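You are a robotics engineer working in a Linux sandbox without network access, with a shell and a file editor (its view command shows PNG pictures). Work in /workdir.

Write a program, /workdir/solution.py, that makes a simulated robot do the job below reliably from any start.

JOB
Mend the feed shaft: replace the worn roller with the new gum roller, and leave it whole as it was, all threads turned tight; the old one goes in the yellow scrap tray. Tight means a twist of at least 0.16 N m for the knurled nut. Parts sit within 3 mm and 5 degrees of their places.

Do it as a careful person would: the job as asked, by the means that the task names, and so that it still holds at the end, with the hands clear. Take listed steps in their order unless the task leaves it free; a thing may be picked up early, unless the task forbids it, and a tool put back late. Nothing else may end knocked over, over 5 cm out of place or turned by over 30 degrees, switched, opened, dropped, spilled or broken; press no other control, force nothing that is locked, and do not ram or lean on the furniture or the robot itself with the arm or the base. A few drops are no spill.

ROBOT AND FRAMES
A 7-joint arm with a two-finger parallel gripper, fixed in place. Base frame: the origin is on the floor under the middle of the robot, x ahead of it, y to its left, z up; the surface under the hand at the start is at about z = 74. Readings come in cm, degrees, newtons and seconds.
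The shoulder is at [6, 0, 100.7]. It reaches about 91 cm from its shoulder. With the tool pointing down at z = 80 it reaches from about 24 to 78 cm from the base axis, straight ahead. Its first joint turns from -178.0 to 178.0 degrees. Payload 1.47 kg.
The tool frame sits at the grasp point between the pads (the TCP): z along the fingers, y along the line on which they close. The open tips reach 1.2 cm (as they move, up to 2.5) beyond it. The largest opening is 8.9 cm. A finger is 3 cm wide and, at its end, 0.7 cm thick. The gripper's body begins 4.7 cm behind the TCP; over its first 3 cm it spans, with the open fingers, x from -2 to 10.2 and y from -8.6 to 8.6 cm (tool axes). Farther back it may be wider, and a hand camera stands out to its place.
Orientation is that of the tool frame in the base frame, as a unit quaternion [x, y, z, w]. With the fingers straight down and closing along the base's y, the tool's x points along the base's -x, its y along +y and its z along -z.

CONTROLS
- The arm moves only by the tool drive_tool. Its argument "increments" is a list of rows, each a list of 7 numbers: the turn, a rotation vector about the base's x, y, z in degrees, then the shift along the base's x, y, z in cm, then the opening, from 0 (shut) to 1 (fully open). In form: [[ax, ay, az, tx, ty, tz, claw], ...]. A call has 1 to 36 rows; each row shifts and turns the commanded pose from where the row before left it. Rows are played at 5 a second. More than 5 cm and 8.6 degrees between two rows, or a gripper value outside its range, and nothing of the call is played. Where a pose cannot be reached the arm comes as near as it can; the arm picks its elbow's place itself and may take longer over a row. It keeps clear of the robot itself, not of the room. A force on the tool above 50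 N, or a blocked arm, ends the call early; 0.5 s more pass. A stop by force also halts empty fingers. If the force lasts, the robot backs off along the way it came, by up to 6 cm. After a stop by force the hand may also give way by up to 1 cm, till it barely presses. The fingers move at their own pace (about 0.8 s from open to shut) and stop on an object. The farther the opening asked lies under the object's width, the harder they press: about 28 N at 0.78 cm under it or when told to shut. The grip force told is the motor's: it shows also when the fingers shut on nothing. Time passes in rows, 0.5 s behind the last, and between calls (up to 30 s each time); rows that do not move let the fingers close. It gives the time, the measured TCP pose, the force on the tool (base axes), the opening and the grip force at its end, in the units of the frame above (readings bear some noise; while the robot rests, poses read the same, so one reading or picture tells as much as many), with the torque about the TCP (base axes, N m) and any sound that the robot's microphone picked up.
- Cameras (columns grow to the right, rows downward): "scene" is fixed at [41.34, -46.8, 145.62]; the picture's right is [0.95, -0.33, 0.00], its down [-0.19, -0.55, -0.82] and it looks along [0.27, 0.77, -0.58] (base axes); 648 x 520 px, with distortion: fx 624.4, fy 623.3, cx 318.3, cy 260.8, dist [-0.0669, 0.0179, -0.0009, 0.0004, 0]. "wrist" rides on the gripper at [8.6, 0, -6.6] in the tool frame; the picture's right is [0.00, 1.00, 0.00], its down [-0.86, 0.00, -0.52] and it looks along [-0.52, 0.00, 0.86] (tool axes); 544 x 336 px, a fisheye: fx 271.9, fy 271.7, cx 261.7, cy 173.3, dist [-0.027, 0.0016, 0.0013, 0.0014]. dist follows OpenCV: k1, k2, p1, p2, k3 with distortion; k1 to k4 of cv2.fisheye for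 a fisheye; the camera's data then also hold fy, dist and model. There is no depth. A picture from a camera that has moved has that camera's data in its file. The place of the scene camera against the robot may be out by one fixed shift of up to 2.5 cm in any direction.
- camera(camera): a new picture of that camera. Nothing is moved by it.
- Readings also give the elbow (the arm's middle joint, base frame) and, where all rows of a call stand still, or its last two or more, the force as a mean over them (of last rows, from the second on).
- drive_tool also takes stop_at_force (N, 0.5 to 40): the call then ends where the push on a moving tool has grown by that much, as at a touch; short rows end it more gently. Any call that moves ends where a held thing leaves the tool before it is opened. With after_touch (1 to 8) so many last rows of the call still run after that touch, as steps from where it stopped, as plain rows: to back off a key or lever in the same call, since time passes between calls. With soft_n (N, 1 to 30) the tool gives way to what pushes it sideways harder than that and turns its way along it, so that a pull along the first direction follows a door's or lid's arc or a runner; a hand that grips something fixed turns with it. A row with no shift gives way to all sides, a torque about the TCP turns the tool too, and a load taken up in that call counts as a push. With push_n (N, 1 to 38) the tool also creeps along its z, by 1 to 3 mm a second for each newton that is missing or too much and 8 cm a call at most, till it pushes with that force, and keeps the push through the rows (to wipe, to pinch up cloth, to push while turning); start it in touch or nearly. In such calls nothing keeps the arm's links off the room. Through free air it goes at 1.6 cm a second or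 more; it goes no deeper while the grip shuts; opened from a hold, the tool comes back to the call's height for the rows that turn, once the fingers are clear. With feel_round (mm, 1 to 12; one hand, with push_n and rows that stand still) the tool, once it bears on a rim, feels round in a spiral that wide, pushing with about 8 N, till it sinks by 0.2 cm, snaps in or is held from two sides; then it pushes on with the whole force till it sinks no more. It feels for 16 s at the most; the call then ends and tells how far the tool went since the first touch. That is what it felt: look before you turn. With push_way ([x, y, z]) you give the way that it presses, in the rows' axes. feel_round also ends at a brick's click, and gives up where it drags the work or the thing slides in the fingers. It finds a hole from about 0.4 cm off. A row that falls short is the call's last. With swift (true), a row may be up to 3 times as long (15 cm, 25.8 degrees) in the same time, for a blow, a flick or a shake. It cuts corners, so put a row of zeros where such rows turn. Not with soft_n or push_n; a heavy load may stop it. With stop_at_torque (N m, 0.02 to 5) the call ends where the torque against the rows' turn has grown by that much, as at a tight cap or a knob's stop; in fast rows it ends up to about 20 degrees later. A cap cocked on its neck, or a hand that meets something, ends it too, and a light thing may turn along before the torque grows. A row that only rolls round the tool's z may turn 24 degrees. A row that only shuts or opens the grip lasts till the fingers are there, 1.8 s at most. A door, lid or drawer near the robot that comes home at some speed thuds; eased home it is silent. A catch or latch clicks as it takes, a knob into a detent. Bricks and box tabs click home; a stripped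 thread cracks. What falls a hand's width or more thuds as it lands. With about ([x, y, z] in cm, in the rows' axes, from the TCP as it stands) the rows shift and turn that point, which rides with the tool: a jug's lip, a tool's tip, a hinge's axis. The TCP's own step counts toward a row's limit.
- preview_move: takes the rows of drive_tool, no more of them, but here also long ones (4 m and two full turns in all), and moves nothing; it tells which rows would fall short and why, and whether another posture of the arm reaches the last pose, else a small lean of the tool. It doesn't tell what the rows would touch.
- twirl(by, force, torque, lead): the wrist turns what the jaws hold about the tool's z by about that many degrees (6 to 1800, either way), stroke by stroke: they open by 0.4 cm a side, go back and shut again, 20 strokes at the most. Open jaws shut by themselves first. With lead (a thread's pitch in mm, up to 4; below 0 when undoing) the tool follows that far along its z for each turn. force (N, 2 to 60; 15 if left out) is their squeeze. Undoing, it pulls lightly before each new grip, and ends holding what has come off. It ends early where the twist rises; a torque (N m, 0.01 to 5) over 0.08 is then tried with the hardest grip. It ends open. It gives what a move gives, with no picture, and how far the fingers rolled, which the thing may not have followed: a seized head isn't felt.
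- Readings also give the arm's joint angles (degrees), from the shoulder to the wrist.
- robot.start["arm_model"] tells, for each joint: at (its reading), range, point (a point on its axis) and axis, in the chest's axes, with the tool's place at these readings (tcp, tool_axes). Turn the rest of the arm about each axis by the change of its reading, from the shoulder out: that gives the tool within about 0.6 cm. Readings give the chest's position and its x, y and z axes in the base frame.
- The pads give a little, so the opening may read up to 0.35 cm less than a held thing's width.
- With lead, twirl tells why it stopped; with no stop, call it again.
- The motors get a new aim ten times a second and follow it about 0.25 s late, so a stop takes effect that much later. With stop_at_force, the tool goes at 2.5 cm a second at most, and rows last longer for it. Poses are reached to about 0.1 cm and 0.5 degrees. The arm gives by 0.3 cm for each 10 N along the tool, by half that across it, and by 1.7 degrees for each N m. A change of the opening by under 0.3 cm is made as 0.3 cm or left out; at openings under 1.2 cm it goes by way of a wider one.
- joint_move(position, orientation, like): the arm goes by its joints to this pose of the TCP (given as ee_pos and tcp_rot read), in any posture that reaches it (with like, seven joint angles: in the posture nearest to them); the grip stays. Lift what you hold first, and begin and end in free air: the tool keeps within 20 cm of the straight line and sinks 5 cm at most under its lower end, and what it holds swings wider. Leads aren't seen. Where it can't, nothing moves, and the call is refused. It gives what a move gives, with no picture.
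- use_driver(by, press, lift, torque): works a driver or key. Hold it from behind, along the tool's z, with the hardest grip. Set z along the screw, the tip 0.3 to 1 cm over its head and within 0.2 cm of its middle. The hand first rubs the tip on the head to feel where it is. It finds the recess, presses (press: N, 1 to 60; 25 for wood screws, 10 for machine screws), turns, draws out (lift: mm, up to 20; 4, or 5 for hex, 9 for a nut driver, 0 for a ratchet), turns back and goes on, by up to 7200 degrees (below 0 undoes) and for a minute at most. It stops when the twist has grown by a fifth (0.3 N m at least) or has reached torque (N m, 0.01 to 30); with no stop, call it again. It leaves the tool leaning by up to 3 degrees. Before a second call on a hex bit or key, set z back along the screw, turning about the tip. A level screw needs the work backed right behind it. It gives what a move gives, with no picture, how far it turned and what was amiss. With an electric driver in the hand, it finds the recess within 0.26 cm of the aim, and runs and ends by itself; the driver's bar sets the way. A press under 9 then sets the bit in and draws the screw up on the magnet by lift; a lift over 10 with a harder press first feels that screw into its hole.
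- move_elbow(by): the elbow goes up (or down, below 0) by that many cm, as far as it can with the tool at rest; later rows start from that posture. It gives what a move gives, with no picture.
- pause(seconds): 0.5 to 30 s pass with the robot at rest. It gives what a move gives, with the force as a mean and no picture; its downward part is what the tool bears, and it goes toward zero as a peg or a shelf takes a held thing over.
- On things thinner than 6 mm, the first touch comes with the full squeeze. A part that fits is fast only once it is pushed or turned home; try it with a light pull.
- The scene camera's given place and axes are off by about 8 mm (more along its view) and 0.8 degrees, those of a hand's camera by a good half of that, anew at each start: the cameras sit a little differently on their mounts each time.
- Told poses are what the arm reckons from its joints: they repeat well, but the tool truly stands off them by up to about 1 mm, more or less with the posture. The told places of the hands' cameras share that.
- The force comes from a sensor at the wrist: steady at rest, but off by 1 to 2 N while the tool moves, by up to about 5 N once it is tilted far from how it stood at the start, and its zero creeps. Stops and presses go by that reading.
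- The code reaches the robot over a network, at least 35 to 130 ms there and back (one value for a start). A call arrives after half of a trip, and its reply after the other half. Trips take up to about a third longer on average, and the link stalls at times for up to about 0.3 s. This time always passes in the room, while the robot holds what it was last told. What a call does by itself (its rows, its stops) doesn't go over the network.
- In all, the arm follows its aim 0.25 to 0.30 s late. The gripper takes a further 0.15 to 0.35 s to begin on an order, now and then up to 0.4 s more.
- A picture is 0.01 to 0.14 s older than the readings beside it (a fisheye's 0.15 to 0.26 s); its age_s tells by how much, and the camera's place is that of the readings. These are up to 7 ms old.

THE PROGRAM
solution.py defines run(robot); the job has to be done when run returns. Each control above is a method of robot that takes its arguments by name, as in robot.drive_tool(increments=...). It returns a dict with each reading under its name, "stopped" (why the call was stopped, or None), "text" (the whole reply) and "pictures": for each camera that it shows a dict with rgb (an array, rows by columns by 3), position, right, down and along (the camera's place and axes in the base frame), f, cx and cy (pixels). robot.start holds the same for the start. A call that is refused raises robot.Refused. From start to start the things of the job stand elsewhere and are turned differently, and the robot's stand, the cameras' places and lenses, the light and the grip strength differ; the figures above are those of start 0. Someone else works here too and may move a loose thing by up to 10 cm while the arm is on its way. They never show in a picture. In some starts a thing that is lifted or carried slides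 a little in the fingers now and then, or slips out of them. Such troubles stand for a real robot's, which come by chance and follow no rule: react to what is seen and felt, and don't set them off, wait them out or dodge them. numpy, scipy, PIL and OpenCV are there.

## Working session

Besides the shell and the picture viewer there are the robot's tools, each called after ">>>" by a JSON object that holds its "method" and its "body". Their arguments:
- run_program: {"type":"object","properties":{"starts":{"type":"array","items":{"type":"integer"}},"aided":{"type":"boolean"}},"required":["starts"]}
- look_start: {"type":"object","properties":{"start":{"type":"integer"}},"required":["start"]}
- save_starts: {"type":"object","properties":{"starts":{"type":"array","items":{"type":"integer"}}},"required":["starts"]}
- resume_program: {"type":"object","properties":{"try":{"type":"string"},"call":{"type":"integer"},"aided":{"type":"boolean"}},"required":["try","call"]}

Start 0 reads:
time: 0.0
ee_pos: [40.12, 3.77, 118.16]
tcp_rot: [0.0, 1.0, 0.0, 0.0]
wrist_force: [0.0, 0.0, 0.0]
torque: [0.0, 0.0, 0.0]
gripper_width: 8.88
finger_force: 0.2
joint angles: [64.0, -30.8, -37.2, 101.8, -18.5, 102.9, -153.3]
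elbow: [3.81, -11.71, 128.0]
chest position: [-0.0, -0.01, 100.7]
chest axes: [[1.0, 0.0, 0.0], [0.0, 1.0, 0.0], [0.0, 0.0, 1.0]]
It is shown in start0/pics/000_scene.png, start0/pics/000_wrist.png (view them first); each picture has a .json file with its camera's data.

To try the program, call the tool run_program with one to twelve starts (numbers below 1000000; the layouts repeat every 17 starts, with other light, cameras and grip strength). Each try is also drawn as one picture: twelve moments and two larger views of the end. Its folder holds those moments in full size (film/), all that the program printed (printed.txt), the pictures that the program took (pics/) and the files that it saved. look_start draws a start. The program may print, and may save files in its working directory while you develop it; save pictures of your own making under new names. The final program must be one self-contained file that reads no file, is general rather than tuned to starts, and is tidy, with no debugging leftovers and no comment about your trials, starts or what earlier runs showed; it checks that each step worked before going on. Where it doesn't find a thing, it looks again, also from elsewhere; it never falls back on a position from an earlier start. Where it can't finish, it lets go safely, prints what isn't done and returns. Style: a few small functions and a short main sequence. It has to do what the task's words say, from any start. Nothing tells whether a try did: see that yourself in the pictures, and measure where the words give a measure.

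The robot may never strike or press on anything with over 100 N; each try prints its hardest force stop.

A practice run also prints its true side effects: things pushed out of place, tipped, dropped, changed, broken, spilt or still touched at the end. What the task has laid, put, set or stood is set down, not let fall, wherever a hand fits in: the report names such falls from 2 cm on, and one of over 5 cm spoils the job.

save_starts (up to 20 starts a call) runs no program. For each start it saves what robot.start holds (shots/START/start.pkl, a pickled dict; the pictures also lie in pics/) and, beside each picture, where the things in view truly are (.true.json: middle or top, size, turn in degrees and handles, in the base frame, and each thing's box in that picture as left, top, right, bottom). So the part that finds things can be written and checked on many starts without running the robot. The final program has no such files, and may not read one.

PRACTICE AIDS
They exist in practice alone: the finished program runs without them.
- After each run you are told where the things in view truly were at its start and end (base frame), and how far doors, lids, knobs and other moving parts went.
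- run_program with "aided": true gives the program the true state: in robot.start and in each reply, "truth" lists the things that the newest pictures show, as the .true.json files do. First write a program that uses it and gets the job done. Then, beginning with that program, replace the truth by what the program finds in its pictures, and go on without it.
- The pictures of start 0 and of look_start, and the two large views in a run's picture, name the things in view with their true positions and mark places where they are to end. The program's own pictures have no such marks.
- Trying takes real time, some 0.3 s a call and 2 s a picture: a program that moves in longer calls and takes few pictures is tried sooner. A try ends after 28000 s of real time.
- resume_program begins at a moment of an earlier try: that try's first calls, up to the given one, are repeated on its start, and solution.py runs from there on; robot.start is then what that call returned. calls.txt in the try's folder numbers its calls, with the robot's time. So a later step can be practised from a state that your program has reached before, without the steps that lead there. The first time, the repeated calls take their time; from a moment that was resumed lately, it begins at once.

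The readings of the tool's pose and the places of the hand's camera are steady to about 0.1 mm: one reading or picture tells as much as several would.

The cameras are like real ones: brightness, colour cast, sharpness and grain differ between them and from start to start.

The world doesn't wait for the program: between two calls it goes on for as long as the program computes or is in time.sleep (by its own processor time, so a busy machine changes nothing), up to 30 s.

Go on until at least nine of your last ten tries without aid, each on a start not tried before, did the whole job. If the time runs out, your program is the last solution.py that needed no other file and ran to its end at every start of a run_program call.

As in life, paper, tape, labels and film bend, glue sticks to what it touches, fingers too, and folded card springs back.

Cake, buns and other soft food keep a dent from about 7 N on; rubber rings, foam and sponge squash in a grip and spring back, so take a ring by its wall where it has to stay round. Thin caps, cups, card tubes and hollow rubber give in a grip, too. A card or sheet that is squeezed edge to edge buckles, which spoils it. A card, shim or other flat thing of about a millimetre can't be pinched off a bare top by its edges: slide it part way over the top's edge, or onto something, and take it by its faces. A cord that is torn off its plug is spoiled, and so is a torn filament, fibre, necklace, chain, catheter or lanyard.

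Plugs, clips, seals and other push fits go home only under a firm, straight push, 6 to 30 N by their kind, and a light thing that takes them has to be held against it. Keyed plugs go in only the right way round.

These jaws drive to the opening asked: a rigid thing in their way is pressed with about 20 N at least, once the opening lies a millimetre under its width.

```bash
cd /workdir; ls -laR . | head -50; cat start0/pics/*.json; nproc; python3 -c "import cv2, scipy, numpy; print(cv2.__version__, scipy.__version__, numpy.__version__)"
```

```text
.:
total 16
drwxr-xr-x  4 agent agent 4096 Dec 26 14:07 .
drwxr-xr-x 22 root  root  4096 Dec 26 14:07 ..
drwxr-xr-x  2 agent agent 4096 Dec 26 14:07 pics
drwxr-xr-x  3 agent agent 4096 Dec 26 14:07 start0

./pics:
total 8
drwxr-xr-x 2 agent agent 4096 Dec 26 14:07 .
drwxr-xr-x 4 agent agent 4096 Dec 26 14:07 ..

./start0:
total 12
drwxr-xr-x 3 agent agent 4096 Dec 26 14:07 .
drwxr-xr-x 4 agent agent 4096 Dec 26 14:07 ..
drwxr-xr-x 2 agent agent 4096 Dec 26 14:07 pics

./start0/pics:
total 784
drwxr-xr-x 2 agent agent   4096 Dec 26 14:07 .
drwxr-xr-x 3 agent agent   4096 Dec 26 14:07 ..
-rw-r--r-- 1 agent agent    274 Jan  1  1970 000_scene.json
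-rw-r--r-- 1 agent agent 514098 Jan  1  1970 000_scene.png
-rw-r--r-- 1 agent agent    266 Jan  1  1970 000_wrist.json
-rw-r--r-- 1 agent agent 269356 Jan  1  1970 000_wrist.png
{"position": [41.34, -46.8, 145.62], "right": [0.9455, -0.3256, 0.0], "down": [-0.1885, -0.5475, -0.8153], "along": [0.2655, 0.7709, -0.579], "f": 624.4, "cx": 318.3, "cy": 260.8, "fy": 623.3, "dist": [-0.0669, 0.0179, -0.0009, 0.0004, 0], "model": "radial", "age_s": 0.099}{"position": [31.41, 3.71, 124.69], "right": [-0.0, 1.0, -0.0002], "down": [0.8562, 0.0001, 0.5166], "along": [0.5166, -0.0003, -0.8562], "f": 271.9, "cx": 261.7, "cy": 173.3, "fy": 271.7, "dist": [-0.027, 0.0016, 0.0013, 0.0014], "model": "fisheye", "age_s": 0.201}2
4.12.0 1.16.1 2.3.5
```

View /workdir/start0/pics/000_scene.png

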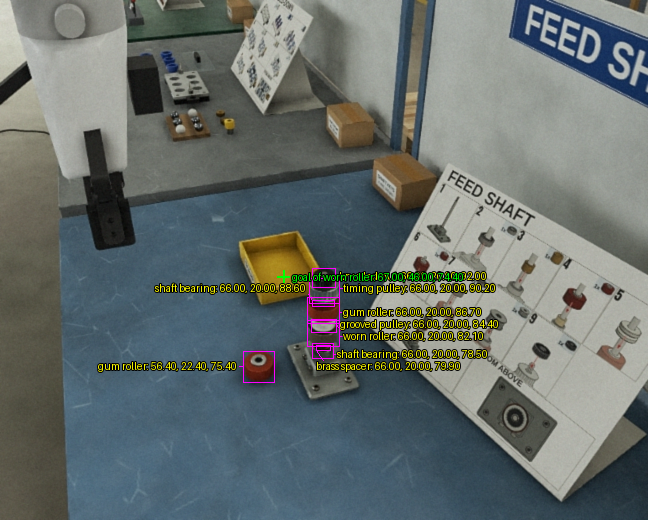

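View /workdir/start0/pics/000_wrist.png

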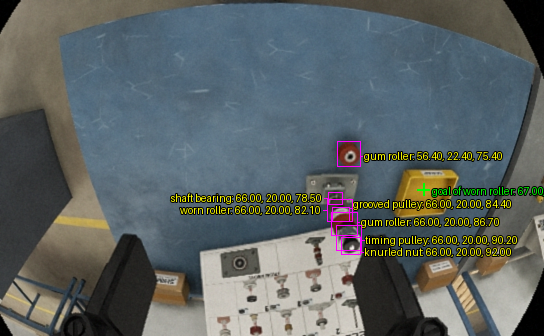

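>>> {"method": "save_starts", "body": {"starts": [0,1,2,3,4,5,6,7,8,9,10,11,12,13,14,15,16]}}

```text
shots/0: start.pkl, pics/000_scene.true.json, pics/000_wrist.true.json
shots/1: start.pkl, pics/000_scene.true.json, pics/000_wrist.true.json
shots/2: start.pkl, pics/000_scene.true.json, pics/000_wrist.true.json
shots/3: start.pkl, pics/000_scene.true.json, pics/000_wrist.true.json
shots/4: start.pkl, pics/000_scene.true.json, pics/000_wrist.true.json
shots/5: start.pkl, pics/000_scene.true.json, pics/000_wrist.true.json
shots/6: start.pkl, pics/000_scene.true.json, pics/000_wrist.true.json
shots/7: start.pkl, pics/000_scene.true.json, pics/000_wrist.true.json
shots/8: start.pkl, pics/000_scene.true.json, pics/000_wrist.true.json
shots/9: start.pkl, pics/000_scene.true.json, pics/000_wrist.true.json
shots/10: start.pkl, pics/000_scene.true.json, pics/000_wrist.true.json
shots/11: start.pkl, pics/000_scene.true.json, pics/000_wrist.true.json
shots/12: start.pkl, pics/000_scene.true.json, pics/000_wrist.true.json
shots/13: start.pkl, pics/000_scene.true.json, pics/000_wrist.true.json
shots/14: start.pkl, pics/000_scene.true.json, pics/000_wrist.true.json
shots/15: start.pkl, pics/000_scene.true.json, pics/000_wrist.true.json
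shots/16: start.pkl, pics/000_scene.true.json, pics/000_wrist.true.json
```

```bash
cd /workdir; ls -R shots/0; cat shots/0/pics/000_scene.true.json; echo; cat shots/0/pics/000_wrist.true.json; python3 -c "
import pickle
d=pickle.load(open('shots/0/start.pkl','rb'))
for k,v in d.items():
    if k!='pictures': print(k,v)
for k,v in d['pictures'].items(): print(k,{a:(b if a!='rgb' else b.shape) for a,b in v.items()})
"
```

```text
shots/0:
pics
start.pkl

shots/0/pics:
000_scene.json
000_scene.png
000_scene.true.json
000_wrist.json
000_wrist.png
000_wrist.true.json
{"time_s": 0.0, "things": [{"name": "shaft bearing", "centre": [66.0, 20.0, 78.5], "size": [3.2, 3.2, 1.1], "yaw": -90.0, "tilt": 0, "foot_top_z": [78.0, 79.1], "box": [312, 343, 333, 358]}, {"name": "brass spacer", "centre": [66.0, 20.0, 79.9], "size": [2.2, 2.2, 1.6], "yaw": -90.0, "tilt": 0, "foot_top_z": [79.1, 80.7], "box": [316, 345, 330, 350]}, {"name": "gum roller", "centre": [56.4, 22.4, 75.4], "size": [4.6, 4.6, 2.8], "yaw": -96.0, "tilt": 0, "foot_top_z": [74.0, 76.8], "box": [243, 351, 274, 382]}, {"name": "grooved pulley", "centre": [66.0, 20.0, 84.4], "size": [3.7, 3.7, 1.8], "yaw": -90.0, "tilt": 0, "foot_top_z": [83.5, 85.3], "box": [311, 319, 336, 332]}, {"name": "gum roller", "centre": [66.0, 20.0, 86.7], "size": [4.6, 4.6, 2.8], "yaw": -90.0, "tilt": 0, "foot_top_z": [85.3, 88.1], "box": [307, 297, 339, 323]}, {"name": "shaft bearing", "centre": [66.0, 20.0, 88.6], "size": [3.2, 3.2, 1.1], "yaw": -90.0, "tilt": 0, "foot_top_z": [88.1, 89.2], "box": [312, 300, 334, 306]}, {"name": "timing pulley", "centre": [66.0, 20.0, 90.2], "size": [4.2, 4.2, 2.0], "yaw": -90.0, "tilt": 0, "foot_top_z": [89.2, 91.2], "box": [309, 278, 339, 303]}, {"name": "knurled nut", "centre": [66.0, 20.0, 92.0], "size":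 [3.2, 3.2, 1.4], "yaw": -90.0, "tilt": 0, "foot_top_z": [91.3, 92.7], "box": [312, 268, 335, 287]}, {"name": "worn roller", "centre": [66.0, 20.0, 82.1], "size": [4.6, 4.6, 2.8], "yaw": -90.0, "tilt": 0, "foot_top_z": [80.7, 83.5], "box": [307, 320, 339, 346]}, {"name": "yellow scrap tray", "top": [67.0, 46.0, 74.4], "size": [14.8, 10.8], "yaw": -90.0}]}
{"time_s": 0.0, "things": [{"name": "shaft bearing", "centre": [66.0, 20.0, 78.5], "size": [3.2, 3.2, 1.1], "yaw": -90.0, "tilt": 0, "foot_top_z": [78.0, 79.1], "box": [328, 192, 342, 204]}, {"name": "brass spacer", "centre": [66.0, 20.0, 79.9], "size": [2.2, 2.2, 1.6], "yaw": -90.0, "tilt": 0, "foot_top_z": [79.1, 80.7]}, {"name": "gum roller", "centre": [56.4, 22.4, 75.4], "size": [4.6, 4.6, 2.8], "yaw": -96.0, "tilt": 0, "foot_top_z": [74.0, 76.8], "box": [337, 141, 360, 166]}, {"name": "grooved pulley", "centre": [66.0, 20.0, 84.4], "size": [3.7, 3.7, 1.8], "yaw": -90.0, "tilt": 0, "foot_top_z": [83.5, 85.3], "box": [332, 207, 349, 221]}, {"name": "gum roller", "centre": [66.0, 20.0, 86.7], "size": [4.6, 4.6, 2.8], "yaw": -90.0, "tilt": 0, "foot_top_z": [85.3, 88.1], "box": [331, 212, 357, 235]}, {"name": "shaft bearing", "centre": [66.0, 20.0, 88.6], "size": [3.2, 3.2, 1.1], "yaw": -90.0, "tilt": 0, "foot_top_z": [88.1, 89.2]}, {"name": "timing pulley", "centre": [66.0, 20.0, 90.2], "size": [4.2, 4.2, 2.0], "yaw": -90.0, "tilt": 0, "foot_top_z": [89.2, 91.2], "box": [336, 225, 361, 250]}, {"name": "knurled nut", "centre": [66.0, 20.0, 92.0], "size": [3.2, 3.2, 1.4], "yaw": -90.0, "tilt": 0, "foot_top_z": [91.3, 92.7], "box": [341, 237, 360, 254]}, {"name": "worn roller", "centre": [66.0, 20.0, 82.1], "size": [4.6, 4.6, 2.8], "yaw": -90.0, "tilt": 0, "foot_top_z": [80.7, 83.5], "box": [327, 199, 352, 221]}, {"name":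 "yellow scrap tray", "top": [67.0, 46.0, 74.4], "size": [14.8, 10.8], "yaw": -90.0}]}stopped None
text time: 0.0
ee_pos: [40.12, 3.77, 118.16]
tcp_rot: [0.0, 1.0, 0.0, 0.0]
wrist_force: [0.0, 0.0, 0.0]
torque: [0.0, 0.0, 0.0]
gripper_width: 8.88
finger_force: 0.2
joint angles: [64.0, -30.8, -37.2, 101.8, -18.5, 102.9, -153.3]
elbow: [3.81, -11.71, 128.0]
chest position: [-0.0, -0.01, 100.7]
chest axes: [[1.0, 0.0, 0.0], [0.0, 1.0, 0.0], [0.0, 0.0, 1.0]]
time 0.0
ee_pos [40.12, 3.77, 118.16]
tcp_rot [0.0, 1.0, 0.0, 0.0]
wrist_force [0.0, 0.0, 0.0]
torque [0.0, 0.0, 0.0]
gripper_width 8.88
finger_force 0.2
joint angles [64.0, -30.8, -37.2, 101.8, -18.5, 102.9, -153.3]
elbow [3.81, -11.71, 128.0]
chest position [-0.0, -0.01, 100.7]
chest axes [[1.0, 0.0, 0.0], [0.0, 1.0, 0.0], [0.0, 0.0, 1.0]]
arm_model {'at': [64.01, -30.82, -37.16, 101.82, -18.54, 102.93, -153.32], 'range': [[-175.0, 175.0], [-116.0, 118.0], [-175.0, 175.0], [-3.0, 181.0], [-175.0, 175.0], [-95.0, 178.0], [-175.0, 175.0]], 'point': [[6.0, 0.0, 0.0], [6.0, 0.0, 0.0], [-0.58, -13.49, 25.16], [3.85, -11.65, 27.31], [33.31, 0.39, 42.13], [33.31, 0.39, 42.13], [40.11, 3.8, 32.43]], 'axis': [[0.0, 0.0, 1.0], [-0.8989, 0.4382, 0.0], [-0.2245, -0.4605, 0.8588], [-0.489, 0.8155, 0.3095], [0.871, 0.4373, 0.2237], [-0.4486, 0.8937, -0.0004], [0.0002, -0.0003, -1.0]], 'slides': [False, False, False, False, False, False, False], 'tcp': [40.11, 3.79, 17.45], 'tool_axes': [[-1.0, 0.0003, -0.0002], [0.0003, 1.0, -0.0003], [0.0002, -0.0003, -1.0]]}
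scene {'position': array([ 41.34, -46.8 , 145.62]), 'right': array([ 0.9455, -0.3256,  0.    ]), 'down': array([-0.1885, -0.5475, -0.8153]), 'along': array([ 0.2655,  0.7709, -0.579 ]), 'f': 624.4, 'cx': 318.3, 'cy': 260.8, 'fy': 623.3, 'dist': array([-0.0669,  0.0179, -0.0009,  0.0004,  0.    ]), 'model': 'radial', 'age_s': 0.099, 'rgb': (520, 648, 3)}
wrist {'position': array([ 31.41,   3.71, 124.69]), 'right': array([-0.e+00,  1.e+00, -2.e-04]), 'down': array([8.562e-01, 1.000e-04, 5.166e-01]), 'along': array([ 5.166e-01, -3.000e-04, -8.562e-01]), 'f': 271.9, 'cx': 261.7, 'cy': 173.3, 'fy': 271.7, 'dist': array([-0.027 ,  0.0016,  0.0013,  0.0014]), 'model': 'fisheye', 'age_s': 0.201, 'rgb': (336, 544, 3)}
```

```bash
cd /workdir; cat > summ.py <<'E'
import json,pickle
for s in range(17):
    d=pickle.load(open(f'shots/{s}/start.pkl','rb'))
    print('==',s,d['ee_pos'],d['tcp_rot'],d['pictures']['scene']['position'],d['pictures']['scene']['along'], d['chest position'])
    th={}
    for c in('scene','wrist'):
        for t in json.load(open(f'shots/{s}/pics/000_{c}.true.json'))['things']:
            th[(t['name'],tuple(t.get('centre',t.get('top'))))]=t
    for k,t in sorted(th.items(),key=lambda kv:kv[0][1][2]):
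        print('   ',k,t['size'],t['yaw'],t.get('foot_top_z'))
E
python3 summ.py
python3 -c "
from PIL import Image
for c,(w,h) in (('scene',(648,520)),('wrist',(544,336))):
  for part,rng in enumerate((range(0,9),range(9,17))):
    im=Image.new('RGB',(w*3,h*3))
    for i,s in enumerate(rng):
        im.paste(Image.open(f'shots/{s}/pics/000_{c}.png'),(i%3*w,i//3*h))
    im.save(f'pics/m_{c}{part}.png')
"
```

```text
== 0 [40.12, 3.77, 118.16] [0.0, 1.0, 0.0, 0.0] [ 41.34 -46.8  145.62] [ 0.2655  0.7709 -0.579 ] [-0.0, -0.01, 100.7]
    ('yellow scrap tray', (67.0, 46.0, 74.4)) [14.8, 10.8] -90.0 None
    ('gum roller', (56.4, 22.4, 75.4)) [4.6, 4.6, 2.8] -96.0 [74.0, 76.8]
    ('shaft bearing', (66.0, 20.0, 78.5)) [3.2, 3.2, 1.1] -90.0 [78.0, 79.1]
    ('brass spacer', (66.0, 20.0, 79.9)) [2.2, 2.2, 1.6] -90.0 [79.1, 80.7]
    ('worn roller', (66.0, 20.0, 82.1)) [4.6, 4.6, 2.8] -90.0 [80.7, 83.5]
    ('grooved pulley', (66.0, 20.0, 84.4)) [3.7, 3.7, 1.8] -90.0 [83.5, 85.3]
    ('gum roller', (66.0, 20.0, 86.7)) [4.6, 4.6, 2.8] -90.0 [85.3, 88.1]
    ('shaft bearing', (66.0, 20.0, 88.6)) [3.2, 3.2, 1.1] -90.0 [88.1, 89.2]
    ('timing pulley', (66.0, 20.0, 90.2)) [4.2, 4.2, 2.0] -90.0 [89.2, 91.2]
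    ('knurled nut', (66.0, 20.0, 92.0)) [3.2, 3.2, 1.4] -90.0 [91.3, 92.7]
== 1 [28.94, -20.95, 117.7] [0.0, 1.0, 0.001, 0.0] [ 19.48  89.95 173.73] [ 0.3072 -0.6899 -0.6555] [-0.01, -0.01, 100.69]
    ('yellow scrap tray', (62.0, 26.0, 74.4)) [14.8, 10.8] -90.0 None
    ('gum roller', (69.4, 10.5, 75.4)) [4.6, 4.6, 2.8] -114.0 [74.0, 76.8]
    ('shaft bearing', (61.0, 0.0, 78.5)) [3.2, 3.2, 1.1] -90.0 [78.0, 79.1]
    ('brass spacer', (61.0, 0.0, 79.9)) [2.2, 2.2, 1.6] -90.0 [79.1, 80.7]
    ('worn roller', (61.0, 0.0, 82.1)) [4.6, 4.6, 2.8] -90.0 [80.7, 83.5]
    ('grooved pulley', (61.0, 0.0, 84.4)) [3.7, 3.7, 1.8] -90.0 [83.5, 85.3]
    ('gum roller', (61.0, 0.0, 86.7)) [4.6, 4.6, 2.8] -90.0 [85.3, 88.1]
    ('shaft bearing', (61.0, 0.0, 88.6)) [3.2, 3.2, 1.1] -90.0 [88.1, 89.2]
    ('timing pulley', (61.0, 0.0, 90.2)) [4.2, 4.2, 2.0] -90.0 [89.2, 91.2]
    ('knurled nut', (61.0, 0.0, 92.0)) [3.2, 3.2, 1.4] -90.0 [91.3, 92.7]
== 2 [30.59, 21.05, 117.99] [0.0, 1.0, 0.0, 0.001] [ 36.14  85.2  175.62] [ 0.2348 -0.6894 -0.6853] [0.0, 0.01, 100.72]
    ('yellow scrap tray', (67.0, 21.0, 74.4)) [14.8, 10.8] -90.0 None
    ('gum roller', (65.6, -17.5, 75.4)) [4.6, 4.6, 2.8] -48.0 [74.0, 76.8]
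    ('shaft bearing', (66.0, -5.0, 78.5)) [3.2, 3.2, 1.1] -90.0 [78.0, 79.1]
    ('worn roller', (66.0, -5.0, 82.1)) [4.6, 4.6, 2.8] -90.0 [80.7, 83.5]
    ('grooved pulley', (66.0, -5.0, 84.4)) [3.7, 3.7, 1.8] -90.0 [83.5, 85.3]
    ('gum roller', (66.0, -5.0, 86.7)) [4.6, 4.6, 2.8] -90.0 [85.3, 88.1]
    ('shaft bearing', (66.0, -5.0, 88.6)) [3.2, 3.2, 1.1] -90.0 [88.1, 89.2]
    ('timing pulley', (66.0, -5.0, 90.2)) [4.2, 4.2, 2.0] -90.0 [89.2, 91.2]
    ('knurled nut', (66.0, -5.0, 92.0)) [3.2, 3.2, 1.4] -90.0 [91.3, 92.7]
== 3 [26.27, -35.21, 111.2] [0.0, 1.0, 0.0, 0.0] [ 58.86  32.38 138.63] [-0.2326 -0.8377 -0.4942] [-0.01, 0.01, 100.69]
    ('yellow scrap tray', (62.2, -32.5, 74.4)) [14.8, 10.8] -135.0 None
    ('gum roller', (31.1, -42.4, 75.4)) [4.6, 4.6, 2.8] 149.0 [74.0, 76.8]
    ('shaft bearing', (43.1, -50.2, 78.5)) [3.2, 3.2, 1.1] -135.0 [78.0, 79.1]
    ('brass spacer', (43.1, -50.2, 79.9)) [2.2, 2.2, 1.6] -135.0 [79.1, 80.7]
    ('worn roller', (43.1, -50.2, 82.1)) [4.6, 4.6, 2.8] -135.0 [80.7, 83.5]
    ('grooved pulley', (43.1, -50.2, 84.4)) [3.7, 3.7, 1.8] -135.0 [83.5, 85.3]
    ('gum roller', (43.1, -50.2, 86.7)) [4.6, 4.6, 2.8] -135.0 [85.3, 88.1]
    ('shaft bearing', (43.1, -50.2, 88.6)) [3.2, 3.2, 1.1] -135.0 [88.1, 89.2]
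    ('timing pulley', (43.1, -50.2, 90.2)) [4.2, 4.2, 2.0] -135.0 [89.2, 91.2]
    ('knurled nut', (43.1, -50.2, 92.0)) [3.2, 3.2, 1.4] -135.0 [91.3, 92.7]
== 4 [36.5, -28.42, 110.45] [0.0, 1.0, 0.0, 0.0] [ 49.05  52.29 141.77] [ 0.1622 -0.7902 -0.5909] [-0.01, -0.01, 100.7]
    ('yellow scrap tray', (67.0, 6.0, 74.4)) [14.8, 10.8] -90.0 None
    ('gum roller', (57.8, -35.4, 75.4)) [4.6, 4.6, 2.8] 129.0 [74.0, 76.8]
    ('shaft bearing', (66.0, -20.0, 78.5)) [3.2, 3.2, 1.1] -90.0 [78.0, 79.1]
    ('brass spacer', (66.0, -20.0, 79.9)) [2.2, 2.2, 1.6] -90.0 [79.1, 80.7]
    ('worn roller', (66.0, -20.0, 82.1)) [4.6, 4.6, 2.8] -90.0 [80.7, 83.5]
    ('grooved pulley', (66.0, -20.0, 84.4)) [3.7, 3.7, 1.8] -90.0 [83.5, 85.3]
    ('gum roller', (66.0, -20.0, 86.7)) [4.6, 4.6, 2.8] -90.0 [85.3, 88.1]
    ('shaft bearing', (66.0, -20.0, 88.6)) [3.2, 3.2, 1.1] -90.0 [88.1, 89.2]
    ('timing pulley', (66.0, -20.0, 90.2)) [4.2, 4.2, 2.0] -90.0 [89.2, 91.2]
    ('knurled nut', (66.0, -20.0, 92.0)) [3.2, 3.2, 1.4] -90.0 [91.3, 92.7]
== 5 [39.13, 0.02, 113.02] [0.001, 1.0, 0.0, 0.0] [ 35.7  -99.04 114.27] [ 0.322   0.9173 -0.2344] [0.0, -0.0, 100.69]
    ('yellow scrap tray', (67.0, 6.0, 74.4)) [14.8, 10.8] -90.0 None
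    ('gum roller', (53.2, -37.9, 75.4)) [4.6, 4.6, 2.8] 67.0 [74.0, 76.8]
    ('shaft bearing', (66.0, -20.0, 78.5)) [3.2, 3.2, 1.1] -90.0 [78.0, 79.1]
    ('brass spacer', (66.0, -20.0, 79.9)) [2.2, 2.2, 1.6] -90.0 [79.1, 80.7]
    ('worn roller', (66.0, -20.0, 82.1)) [4.6, 4.6, 2.8] -90.0 [80.7, 83.5]
    ('grooved pulley', (66.0, -20.0, 84.4)) [3.7, 3.7, 1.8] -90.0 [83.5, 85.3]
    ('gum roller', (66.0, -20.0, 86.7)) [4.6, 4.6, 2.8] -90.0 [85.3, 88.1]
    ('shaft bearing', (66.0, -20.0, 88.6)) [3.2, 3.2, 1.1] -90.0 [88.1, 89.2]
    ('timing pulley', (66.0, -20.0, 90.2)) [4.2, 4.2, 2.0] -90.0 [89.2, 91.2]
    ('knurled nut', (66.0, -20.0, 92.0)) [3.2, 3.2, 1.4] -90.0 [91.3, 92.7]
== 6 [39.07, -2.43, 112.54] [0.0, 1.0, 0.0, 0.001] [ 92.13  59.03 153.33] [-0.3569 -0.7895 -0.4993] [-0.01, -0.01, 100.7]
    ('yellow scrap tray', (69.3, -25.4, 74.4)) [14.8, 10.8] -135.0 None
    ('gum roller', (37.2, -47.7, 75.4)) [4.6, 4.6, 2.8] 174.0 [74.0, 76.8]
    ('shaft bearing', (50.2, -43.1, 78.5)) [3.2, 3.2, 1.1] -135.0 [78.0, 79.1]
    ('brass spacer', (50.2, -43.1, 79.9)) [2.2, 2.2, 1.6] -135.0 [79.1, 80.7]
    ('worn roller', (50.2, -43.1, 82.1)) [4.6, 4.6, 2.8] -135.0 [80.7, 83.5]
    ('grooved pulley', (50.2, -43.1, 84.4)) [3.7, 3.7, 1.8] -135.0 [83.5, 85.3]
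    ('gum roller', (50.2, -43.1, 86.7)) [4.6, 4.6, 2.8] -135.0 [85.3, 88.1]
    ('shaft bearing', (50.2, -43.1, 88.6)) [3.2, 3.2, 1.1] -135.0 [88.1, 89.2]
    ('timing pulley', (50.2, -43.1, 90.2)) [4.2, 4.2, 2.0] -135.0 [89.2, 91.2]
    ('knurled nut', (50.2, -43.1, 92.0)) [3.2, 3.2, 1.4] -135.0 [91.3, 92.7]
== 7 [10.71, -36.31, 119.58] [0.0, 1.0, 0.001, 0.0] [ 70.    58.21 164.48] [-0.2547 -0.7719 -0.5825] [0.02, -0.0, 100.7]
    ('yellow scrap tray', (62.2, -25.4, 74.4)) [14.8, 10.8] -135.0 None
    ('gum roller', (54.6, -46.3, 75.4)) [4.6, 4.6, 2.8] -142.0 [74.0, 76.8]
    ('shaft bearing', (43.2, -43.1, 78.5)) [3.2, 3.2, 1.1] -135.0 [78.0, 79.1]
    ('brass spacer', (43.2, -43.1, 79.9)) [2.2, 2.2, 1.6] -135.0 [79.1, 80.7]
    ('worn roller', (43.2, -43.1, 82.1)) [4.6, 4.6, 2.8] -135.0 [80.7, 83.5]
    ('grooved pulley', (43.2, -43.1, 84.4)) [3.7, 3.7, 1.8] -135.0 [83.5, 85.3]
    ('gum roller', (43.2, -43.1, 86.7)) [4.6, 4.6, 2.8] -135.0 [85.3, 88.1]
    ('shaft bearing', (43.2, -43.1, 88.6)) [3.2, 3.2, 1.1] -135.0 [88.1, 89.2]
    ('timing pulley', (43.2, -43.1, 90.2)) [4.2, 4.2, 2.0] -135.0 [89.2, 91.2]
    ('knurled nut', (43.2, -43.1, 92.0)) [3.2, 3.2, 1.4] -135.0 [91.3, 92.7]
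== 8 [37.73, -10.35, 115.11] [-0.001, 1.0, -0.002, -0.001] [ 19.31  92.22 167.94] [ 0.3797 -0.7076 -0.5959] [0.0, -0.0, 100.69]
    ('yellow scrap tray', (72.0, 26.0, 74.4)) [14.8, 10.8] -90.0 None
    ('gum roller', (81.1, -5.7, 75.4)) [4.6, 4.6, 2.8] -70.0 [74.0, 76.8]
    ('shaft bearing', (71.0, 0.0, 78.5)) [3.2, 3.2, 1.1] -90.0 [78.0, 79.1]
    ('brass spacer', (71.0, 0.0, 79.9)) [2.2, 2.2, 1.6] -90.0 [79.1, 80.7]
    ('worn roller', (71.0, 0.0, 82.1)) [4.6, 4.6, 2.8] -90.0 [80.7, 83.5]
    ('grooved pulley', (71.0, 0.0, 84.4)) [3.7, 3.7, 1.8] -90.0 [83.5, 85.3]
    ('gum roller', (71.0, 0.0, 86.7)) [4.6, 4.6, 2.8] -90.0 [85.3, 88.1]
    ('shaft bearing', (71.0, 0.0, 88.6)) [3.2, 3.2, 1.1] -90.0 [88.1, 89.2]
    ('timing pulley', (71.0, 0.0, 90.2)) [4.2, 4.2, 2.0] -90.0 [89.2, 91.2]
    ('knurled nut', (71.0, 0.0, 92.0)) [3.2, 3.2, 1.4] -90.0 [91.3, 92.7]
== 9 [39.89, -5.06, 117.82] [0.0, 1.0, 0.0, 0.0] [ 69.73  24.3  149.03] [-0.3216 -0.6926 -0.6456] [-0.02, 0.02, 100.68]
    ('yellow scrap tray', (62.2, -25.4, 74.4)) [14.8, 10.8] -135.0 None
    ('gum roller', (30.8, -38.5, 75.4)) [4.6, 4.6, 2.8] -90.0 [74.0, 76.8]
    ('shaft bearing', (43.2, -43.1, 78.5)) [3.2, 3.2, 1.1] -135.0 [78.0, 79.1]
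    ('brass spacer', (43.2, -43.1, 79.9)) [2.2, 2.2, 1.6] -135.0 [79.1, 80.7]
    ('worn roller', (43.2, -43.1, 82.1)) [4.6, 4.6, 2.8] -135.0 [80.7, 83.5]
    ('grooved pulley', (43.2, -43.1, 84.4)) [3.7, 3.7, 1.8] -135.0 [83.5, 85.3]
    ('gum roller', (43.2, -43.1, 86.7)) [4.6, 4.6, 2.8] -135.0 [85.3, 88.1]
    ('shaft bearing', (43.2, -43.1, 88.6)) [3.2, 3.2, 1.1] -135.0 [88.1, 89.2]
    ('timing pulley', (43.2, -43.1, 90.2)) [4.2, 4.2, 2.0] -135.0 [89.2, 91.2]
    ('knurled nut', (43.2, -43.1, 92.0)) [3.2, 3.2, 1.4] -135.0 [91.3, 92.7]
== 10 [31.78, -3.66, 120.39] [0.001, 1.0, 0.001, 0.0] [  8.07  68.63 123.37] [ 0.5799 -0.7479 -0.323 ] [-0.01, 0.0, 100.71]
    ('yellow scrap tray', (67.0, 26.0, 74.4)) [14.8, 10.8] -90.0 None
    ('gum roller', (62.6, -11.4, 75.4)) [4.6, 4.6, 2.8] -11.0 [74.0, 76.8]
    ('shaft bearing', (66.0, 0.0, 78.5)) [3.2, 3.2, 1.1] -90.0 [78.0, 79.1]
    ('brass spacer', (66.0, 0.0, 79.9)) [2.2, 2.2, 1.6] -90.0 [79.1, 80.7]
    ('worn roller', (66.0, 0.0, 82.1)) [4.6, 4.6, 2.8] -90.0 [80.7, 83.5]
    ('grooved pulley', (66.0, 0.0, 84.4)) [3.7, 3.7, 1.8] -90.0 [83.5, 85.3]
    ('gum roller', (66.0, 0.0, 86.7)) [4.6, 4.6, 2.8] -90.0 [85.3, 88.1]
    ('shaft bearing', (66.0, 0.0, 88.6)) [3.2, 3.2, 1.1] -90.0 [88.1, 89.2]
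    ('timing pulley', (66.0, 0.0, 90.2)) [4.2, 4.2, 2.0] -90.0 [89.2, 91.2]
    ('knurled nut', (66.0, 0.0, 92.0)) [3.2, 3.2, 1.4] -90.0 [91.3, 92.7]
== 11 [30.27, 10.57, 115.65] [-0.001, 1.0, 0.001, 0.001] [ 14.41  72.54 163.78] [ 0.4454 -0.6918 -0.5684] [0.01, 0.0, 100.69]
    ('yellow scrap tray', (67.0, 6.0, 74.4)) [14.8, 10.8] -90.0 None
    ('gum roller', (66.5, -42.2, 75.4)) [4.6, 4.6, 2.8] -125.0 [74.0, 76.8]
    ('shaft bearing', (66.0, -20.0, 78.5)) [3.2, 3.2, 1.1] -90.0 [78.0, 79.1]
    ('brass spacer', (66.0, -20.0, 79.9)) [2.2, 2.2, 1.6] -90.0 [79.1, 80.7]
    ('worn roller', (66.0, -20.0, 82.1)) [4.6, 4.6, 2.8] -90.0 [80.7, 83.5]
    ('grooved pulley', (66.0, -20.0, 84.4)) [3.7, 3.7, 1.8] -90.0 [83.5, 85.3]
    ('gum roller', (66.0, -20.0, 86.7)) [4.6, 4.6, 2.8] -90.0 [85.3, 88.1]
    ('shaft bearing', (66.0, -20.0, 88.6)) [3.2, 3.2, 1.1] -90.0 [88.1, 89.2]
    ('timing pulley', (66.0, -20.0, 90.2)) [4.2, 4.2, 2.0] -90.0 [89.2, 91.2]
    ('knurled nut', (66.0, -20.0, 92.0)) [3.2, 3.2, 1.4] -90.0 [91.3, 92.7]
== 12 [41.75, 17.71, 114.14] [0.0, 1.0, 0.0, -0.001] [-28.08  65.62 111.01] [ 0.9168 -0.3483 -0.1954] [0.02, -0.01, 100.7]
    ('yellow scrap tray', (43.1, 58.7, 74.4)) [14.8, 10.8] -45.0 None
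    ('gum roller', (52.4, 26.0, 75.4)) [4.6, 4.6, 2.8] 166.0 [74.0, 76.8]
    ('shaft bearing', (60.8, 39.6, 78.5)) [3.2, 3.2, 1.1] -45.0 [78.0, 79.1]
    ('brass spacer', (60.8, 39.6, 79.9)) [2.2, 2.2, 1.6] -45.0 [79.1, 80.7]
    ('worn roller', (60.8, 39.6, 82.1)) [4.6, 4.6, 2.8] -45.0 [80.7, 83.5]
    ('grooved pulley', (60.8, 39.6, 84.4)) [3.7, 3.7, 1.8] -45.0 [83.5, 85.3]
    ('gum roller', (60.8, 39.6, 86.7)) [4.6, 4.6, 2.8] -45.0 [85.3, 88.1]
    ('shaft bearing', (60.8, 39.6, 88.6)) [3.2, 3.2, 1.1] -45.0 [88.1, 89.2]
    ('timing pulley', (60.8, 39.6, 90.2)) [4.2, 4.2, 2.0] -45.0 [89.2, 91.2]
    ('knurled nut', (60.8, 39.6, 92.0)) [3.2, 3.2, 1.4] -45.0 [91.3, 92.7]
== 13 [43.22, 0.02, 120.59] [0.0, 1.0, 0.0, 0.0] [ 76.88  35.08 140.47] [-0.347  -0.7509 -0.5619] [0.01, 0.01, 100.69]
    ('yellow scrap tray', (69.3, -18.4, 74.4)) [14.8, 10.8] -135.0 None
    ('gum roller', (36.0, -41.1, 75.4)) [4.6, 4.6, 2.8] 61.0 [74.0, 76.8]
    ('shaft bearing', (50.2, -36.0, 78.5)) [3.2, 3.2, 1.1] -135.0 [78.0, 79.1]
    ('brass spacer', (50.2, -36.0, 79.9)) [2.2, 2.2, 1.6] -135.0 [79.1, 80.7]
    ('worn roller', (50.2, -36.0, 82.1)) [4.6, 4.6, 2.8] -135.0 [80.7, 83.5]
    ('grooved pulley', (50.2, -36.0, 84.4)) [3.7, 3.7, 1.8] -135.0 [83.5, 85.3]
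    ('gum roller', (50.2, -36.0, 86.7)) [4.6, 4.6, 2.8] -135.0 [85.3, 88.1]
    ('shaft bearing', (50.2, -36.0, 88.6)) [3.2, 3.2, 1.1] -135.0 [88.1, 89.2]
    ('timing pulley', (50.2, -36.0, 90.2)) [4.2, 4.2, 2.0] -135.0 [89.2, 91.2]
    ('knurled nut', (50.2, -36.0, 92.0)) [3.2, 3.2, 1.4] -135.0 [91.3, 92.7]
== 14 [37.78, -26.73, 118.25] [0.0, 1.0, 0.0, 0.0] [-10.57  85.7  158.3 ] [ 0.5313 -0.6643 -0.5257] [0.0, 0.01, 100.71]
    ('yellow scrap tray', (62.0, 31.0, 74.4)) [14.8, 10.8] -90.0 None
    ('gum roller', (53.9, -8.9, 75.4)) [4.6, 4.6, 2.8] -28.0 [74.0, 76.8]
    ('shaft bearing', (61.0, 5.0, 78.5)) [3.2, 3.2, 1.1] -90.0 [78.0, 79.1]
    ('brass spacer', (61.0, 5.0, 79.9)) [2.2, 2.2, 1.6] -90.0 [79.1, 80.7]
    ('worn roller', (61.0, 5.0, 82.1)) [4.6, 4.6, 2.8] -90.0 [80.7, 83.5]
    ('grooved pulley', (61.0, 5.0, 84.4)) [3.7, 3.7, 1.8] -90.0 [83.5, 85.3]
    ('gum roller', (61.0, 5.0, 86.7)) [4.6, 4.6, 2.8] -90.0 [85.3, 88.1]
    ('shaft bearing', (61.0, 5.0, 88.6)) [3.2, 3.2, 1.1] -90.0 [88.1, 89.2]
    ('timing pulley', (61.0, 5.0, 90.2)) [4.2, 4.2, 2.0] -90.0 [89.2, 91.2]
    ('knurled nut', (61.0, 5.0, 92.0)) [3.2, 3.2, 1.4] -90.0 [91.3, 92.7]
== 15 [29.12, 13.33, 117.1] [0.001, 1.0, 0.0, 0.0] [ 12.79 -91.66 166.38] [ 0.4417  0.6903 -0.573 ] [-0.01, -0.01, 100.7]
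    ('yellow scrap tray', (72.0, 21.0, 74.4)) [14.8, 10.8] -90.0 None
    ('gum roller', (57.5, -15.6, 75.4)) [4.6, 4.6, 2.8] -48.0 [74.0, 76.8]
    ('shaft bearing', (71.0, -5.0, 78.5)) [3.2, 3.2, 1.1] -90.0 [78.0, 79.1]
    ('brass spacer', (71.0, -5.0, 79.9)) [2.2, 2.2, 1.6] -90.0 [79.1, 80.7]
    ('worn roller', (71.0, -5.0, 82.1)) [4.6, 4.6, 2.8] -90.0 [80.7, 83.5]
    ('grooved pulley', (71.0, -5.0, 84.4)) [3.7, 3.7, 1.8] -90.0 [83.5, 85.3]
    ('gum roller', (71.0, -5.0, 86.7)) [4.6, 4.6, 2.8] -90.0 [85.3, 88.1]
    ('shaft bearing', (71.0, -5.0, 88.6)) [3.2, 3.2, 1.1] -90.0 [88.1, 89.2]
    ('timing pulley', (71.0, -5.0, 90.2)) [4.2, 4.2, 2.0] -90.0 [89.2, 91.2]
    ('knurled nut', (71.0, -5.0, 92.0)) [3.2, 3.2, 1.4] -90.0 [91.3, 92.7]
== 16 [29.11, 26.36, 120.77] [0.0, 1.0, 0.0, 0.001] [ 18.71  84.36 150.29] [ 0.4345 -0.6384 -0.6354] [0.01, -0.01, 100.7]
    ('yellow scrap tray', (62.0, 51.0, 74.4)) [14.8, 10.8] -90.0 None
    ('gum roller', (62.8, 7.5, 75.4)) [4.6, 4.6, 2.8] -132.0 [74.0, 76.8]
    ('shaft bearing', (61.0, 25.0, 78.5)) [3.2, 3.2, 1.1] -90.0 [78.0, 79.1]
    ('brass spacer', (61.0, 25.0, 79.9)) [2.2, 2.2, 1.6] -90.0 [79.1, 80.7]
    ('worn roller', (61.0, 25.0, 82.1)) [4.6, 4.6, 2.8] -90.0 [80.7, 83.5]
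    ('grooved pulley', (61.0, 25.0, 84.4)) [3.7, 3.7, 1.8] -90.0 [83.5, 85.3]
    ('gum roller', (61.0, 25.0, 86.7)) [4.6, 4.6, 2.8] -90.0 [85.3, 88.1]
    ('shaft bearing', (61.0, 25.0, 88.6)) [3.2, 3.2, 1.1] -90.0 [88.1, 89.2]
    ('timing pulley', (61.0, 25.0, 90.2)) [4.2, 4.2, 2.0] -90.0 [89.2, 91.2]
    ('knurled nut', (61.0, 25.0, 92.0)) [3.2, 3.2, 1.4] -90.0 [91.3, 92.7]
```

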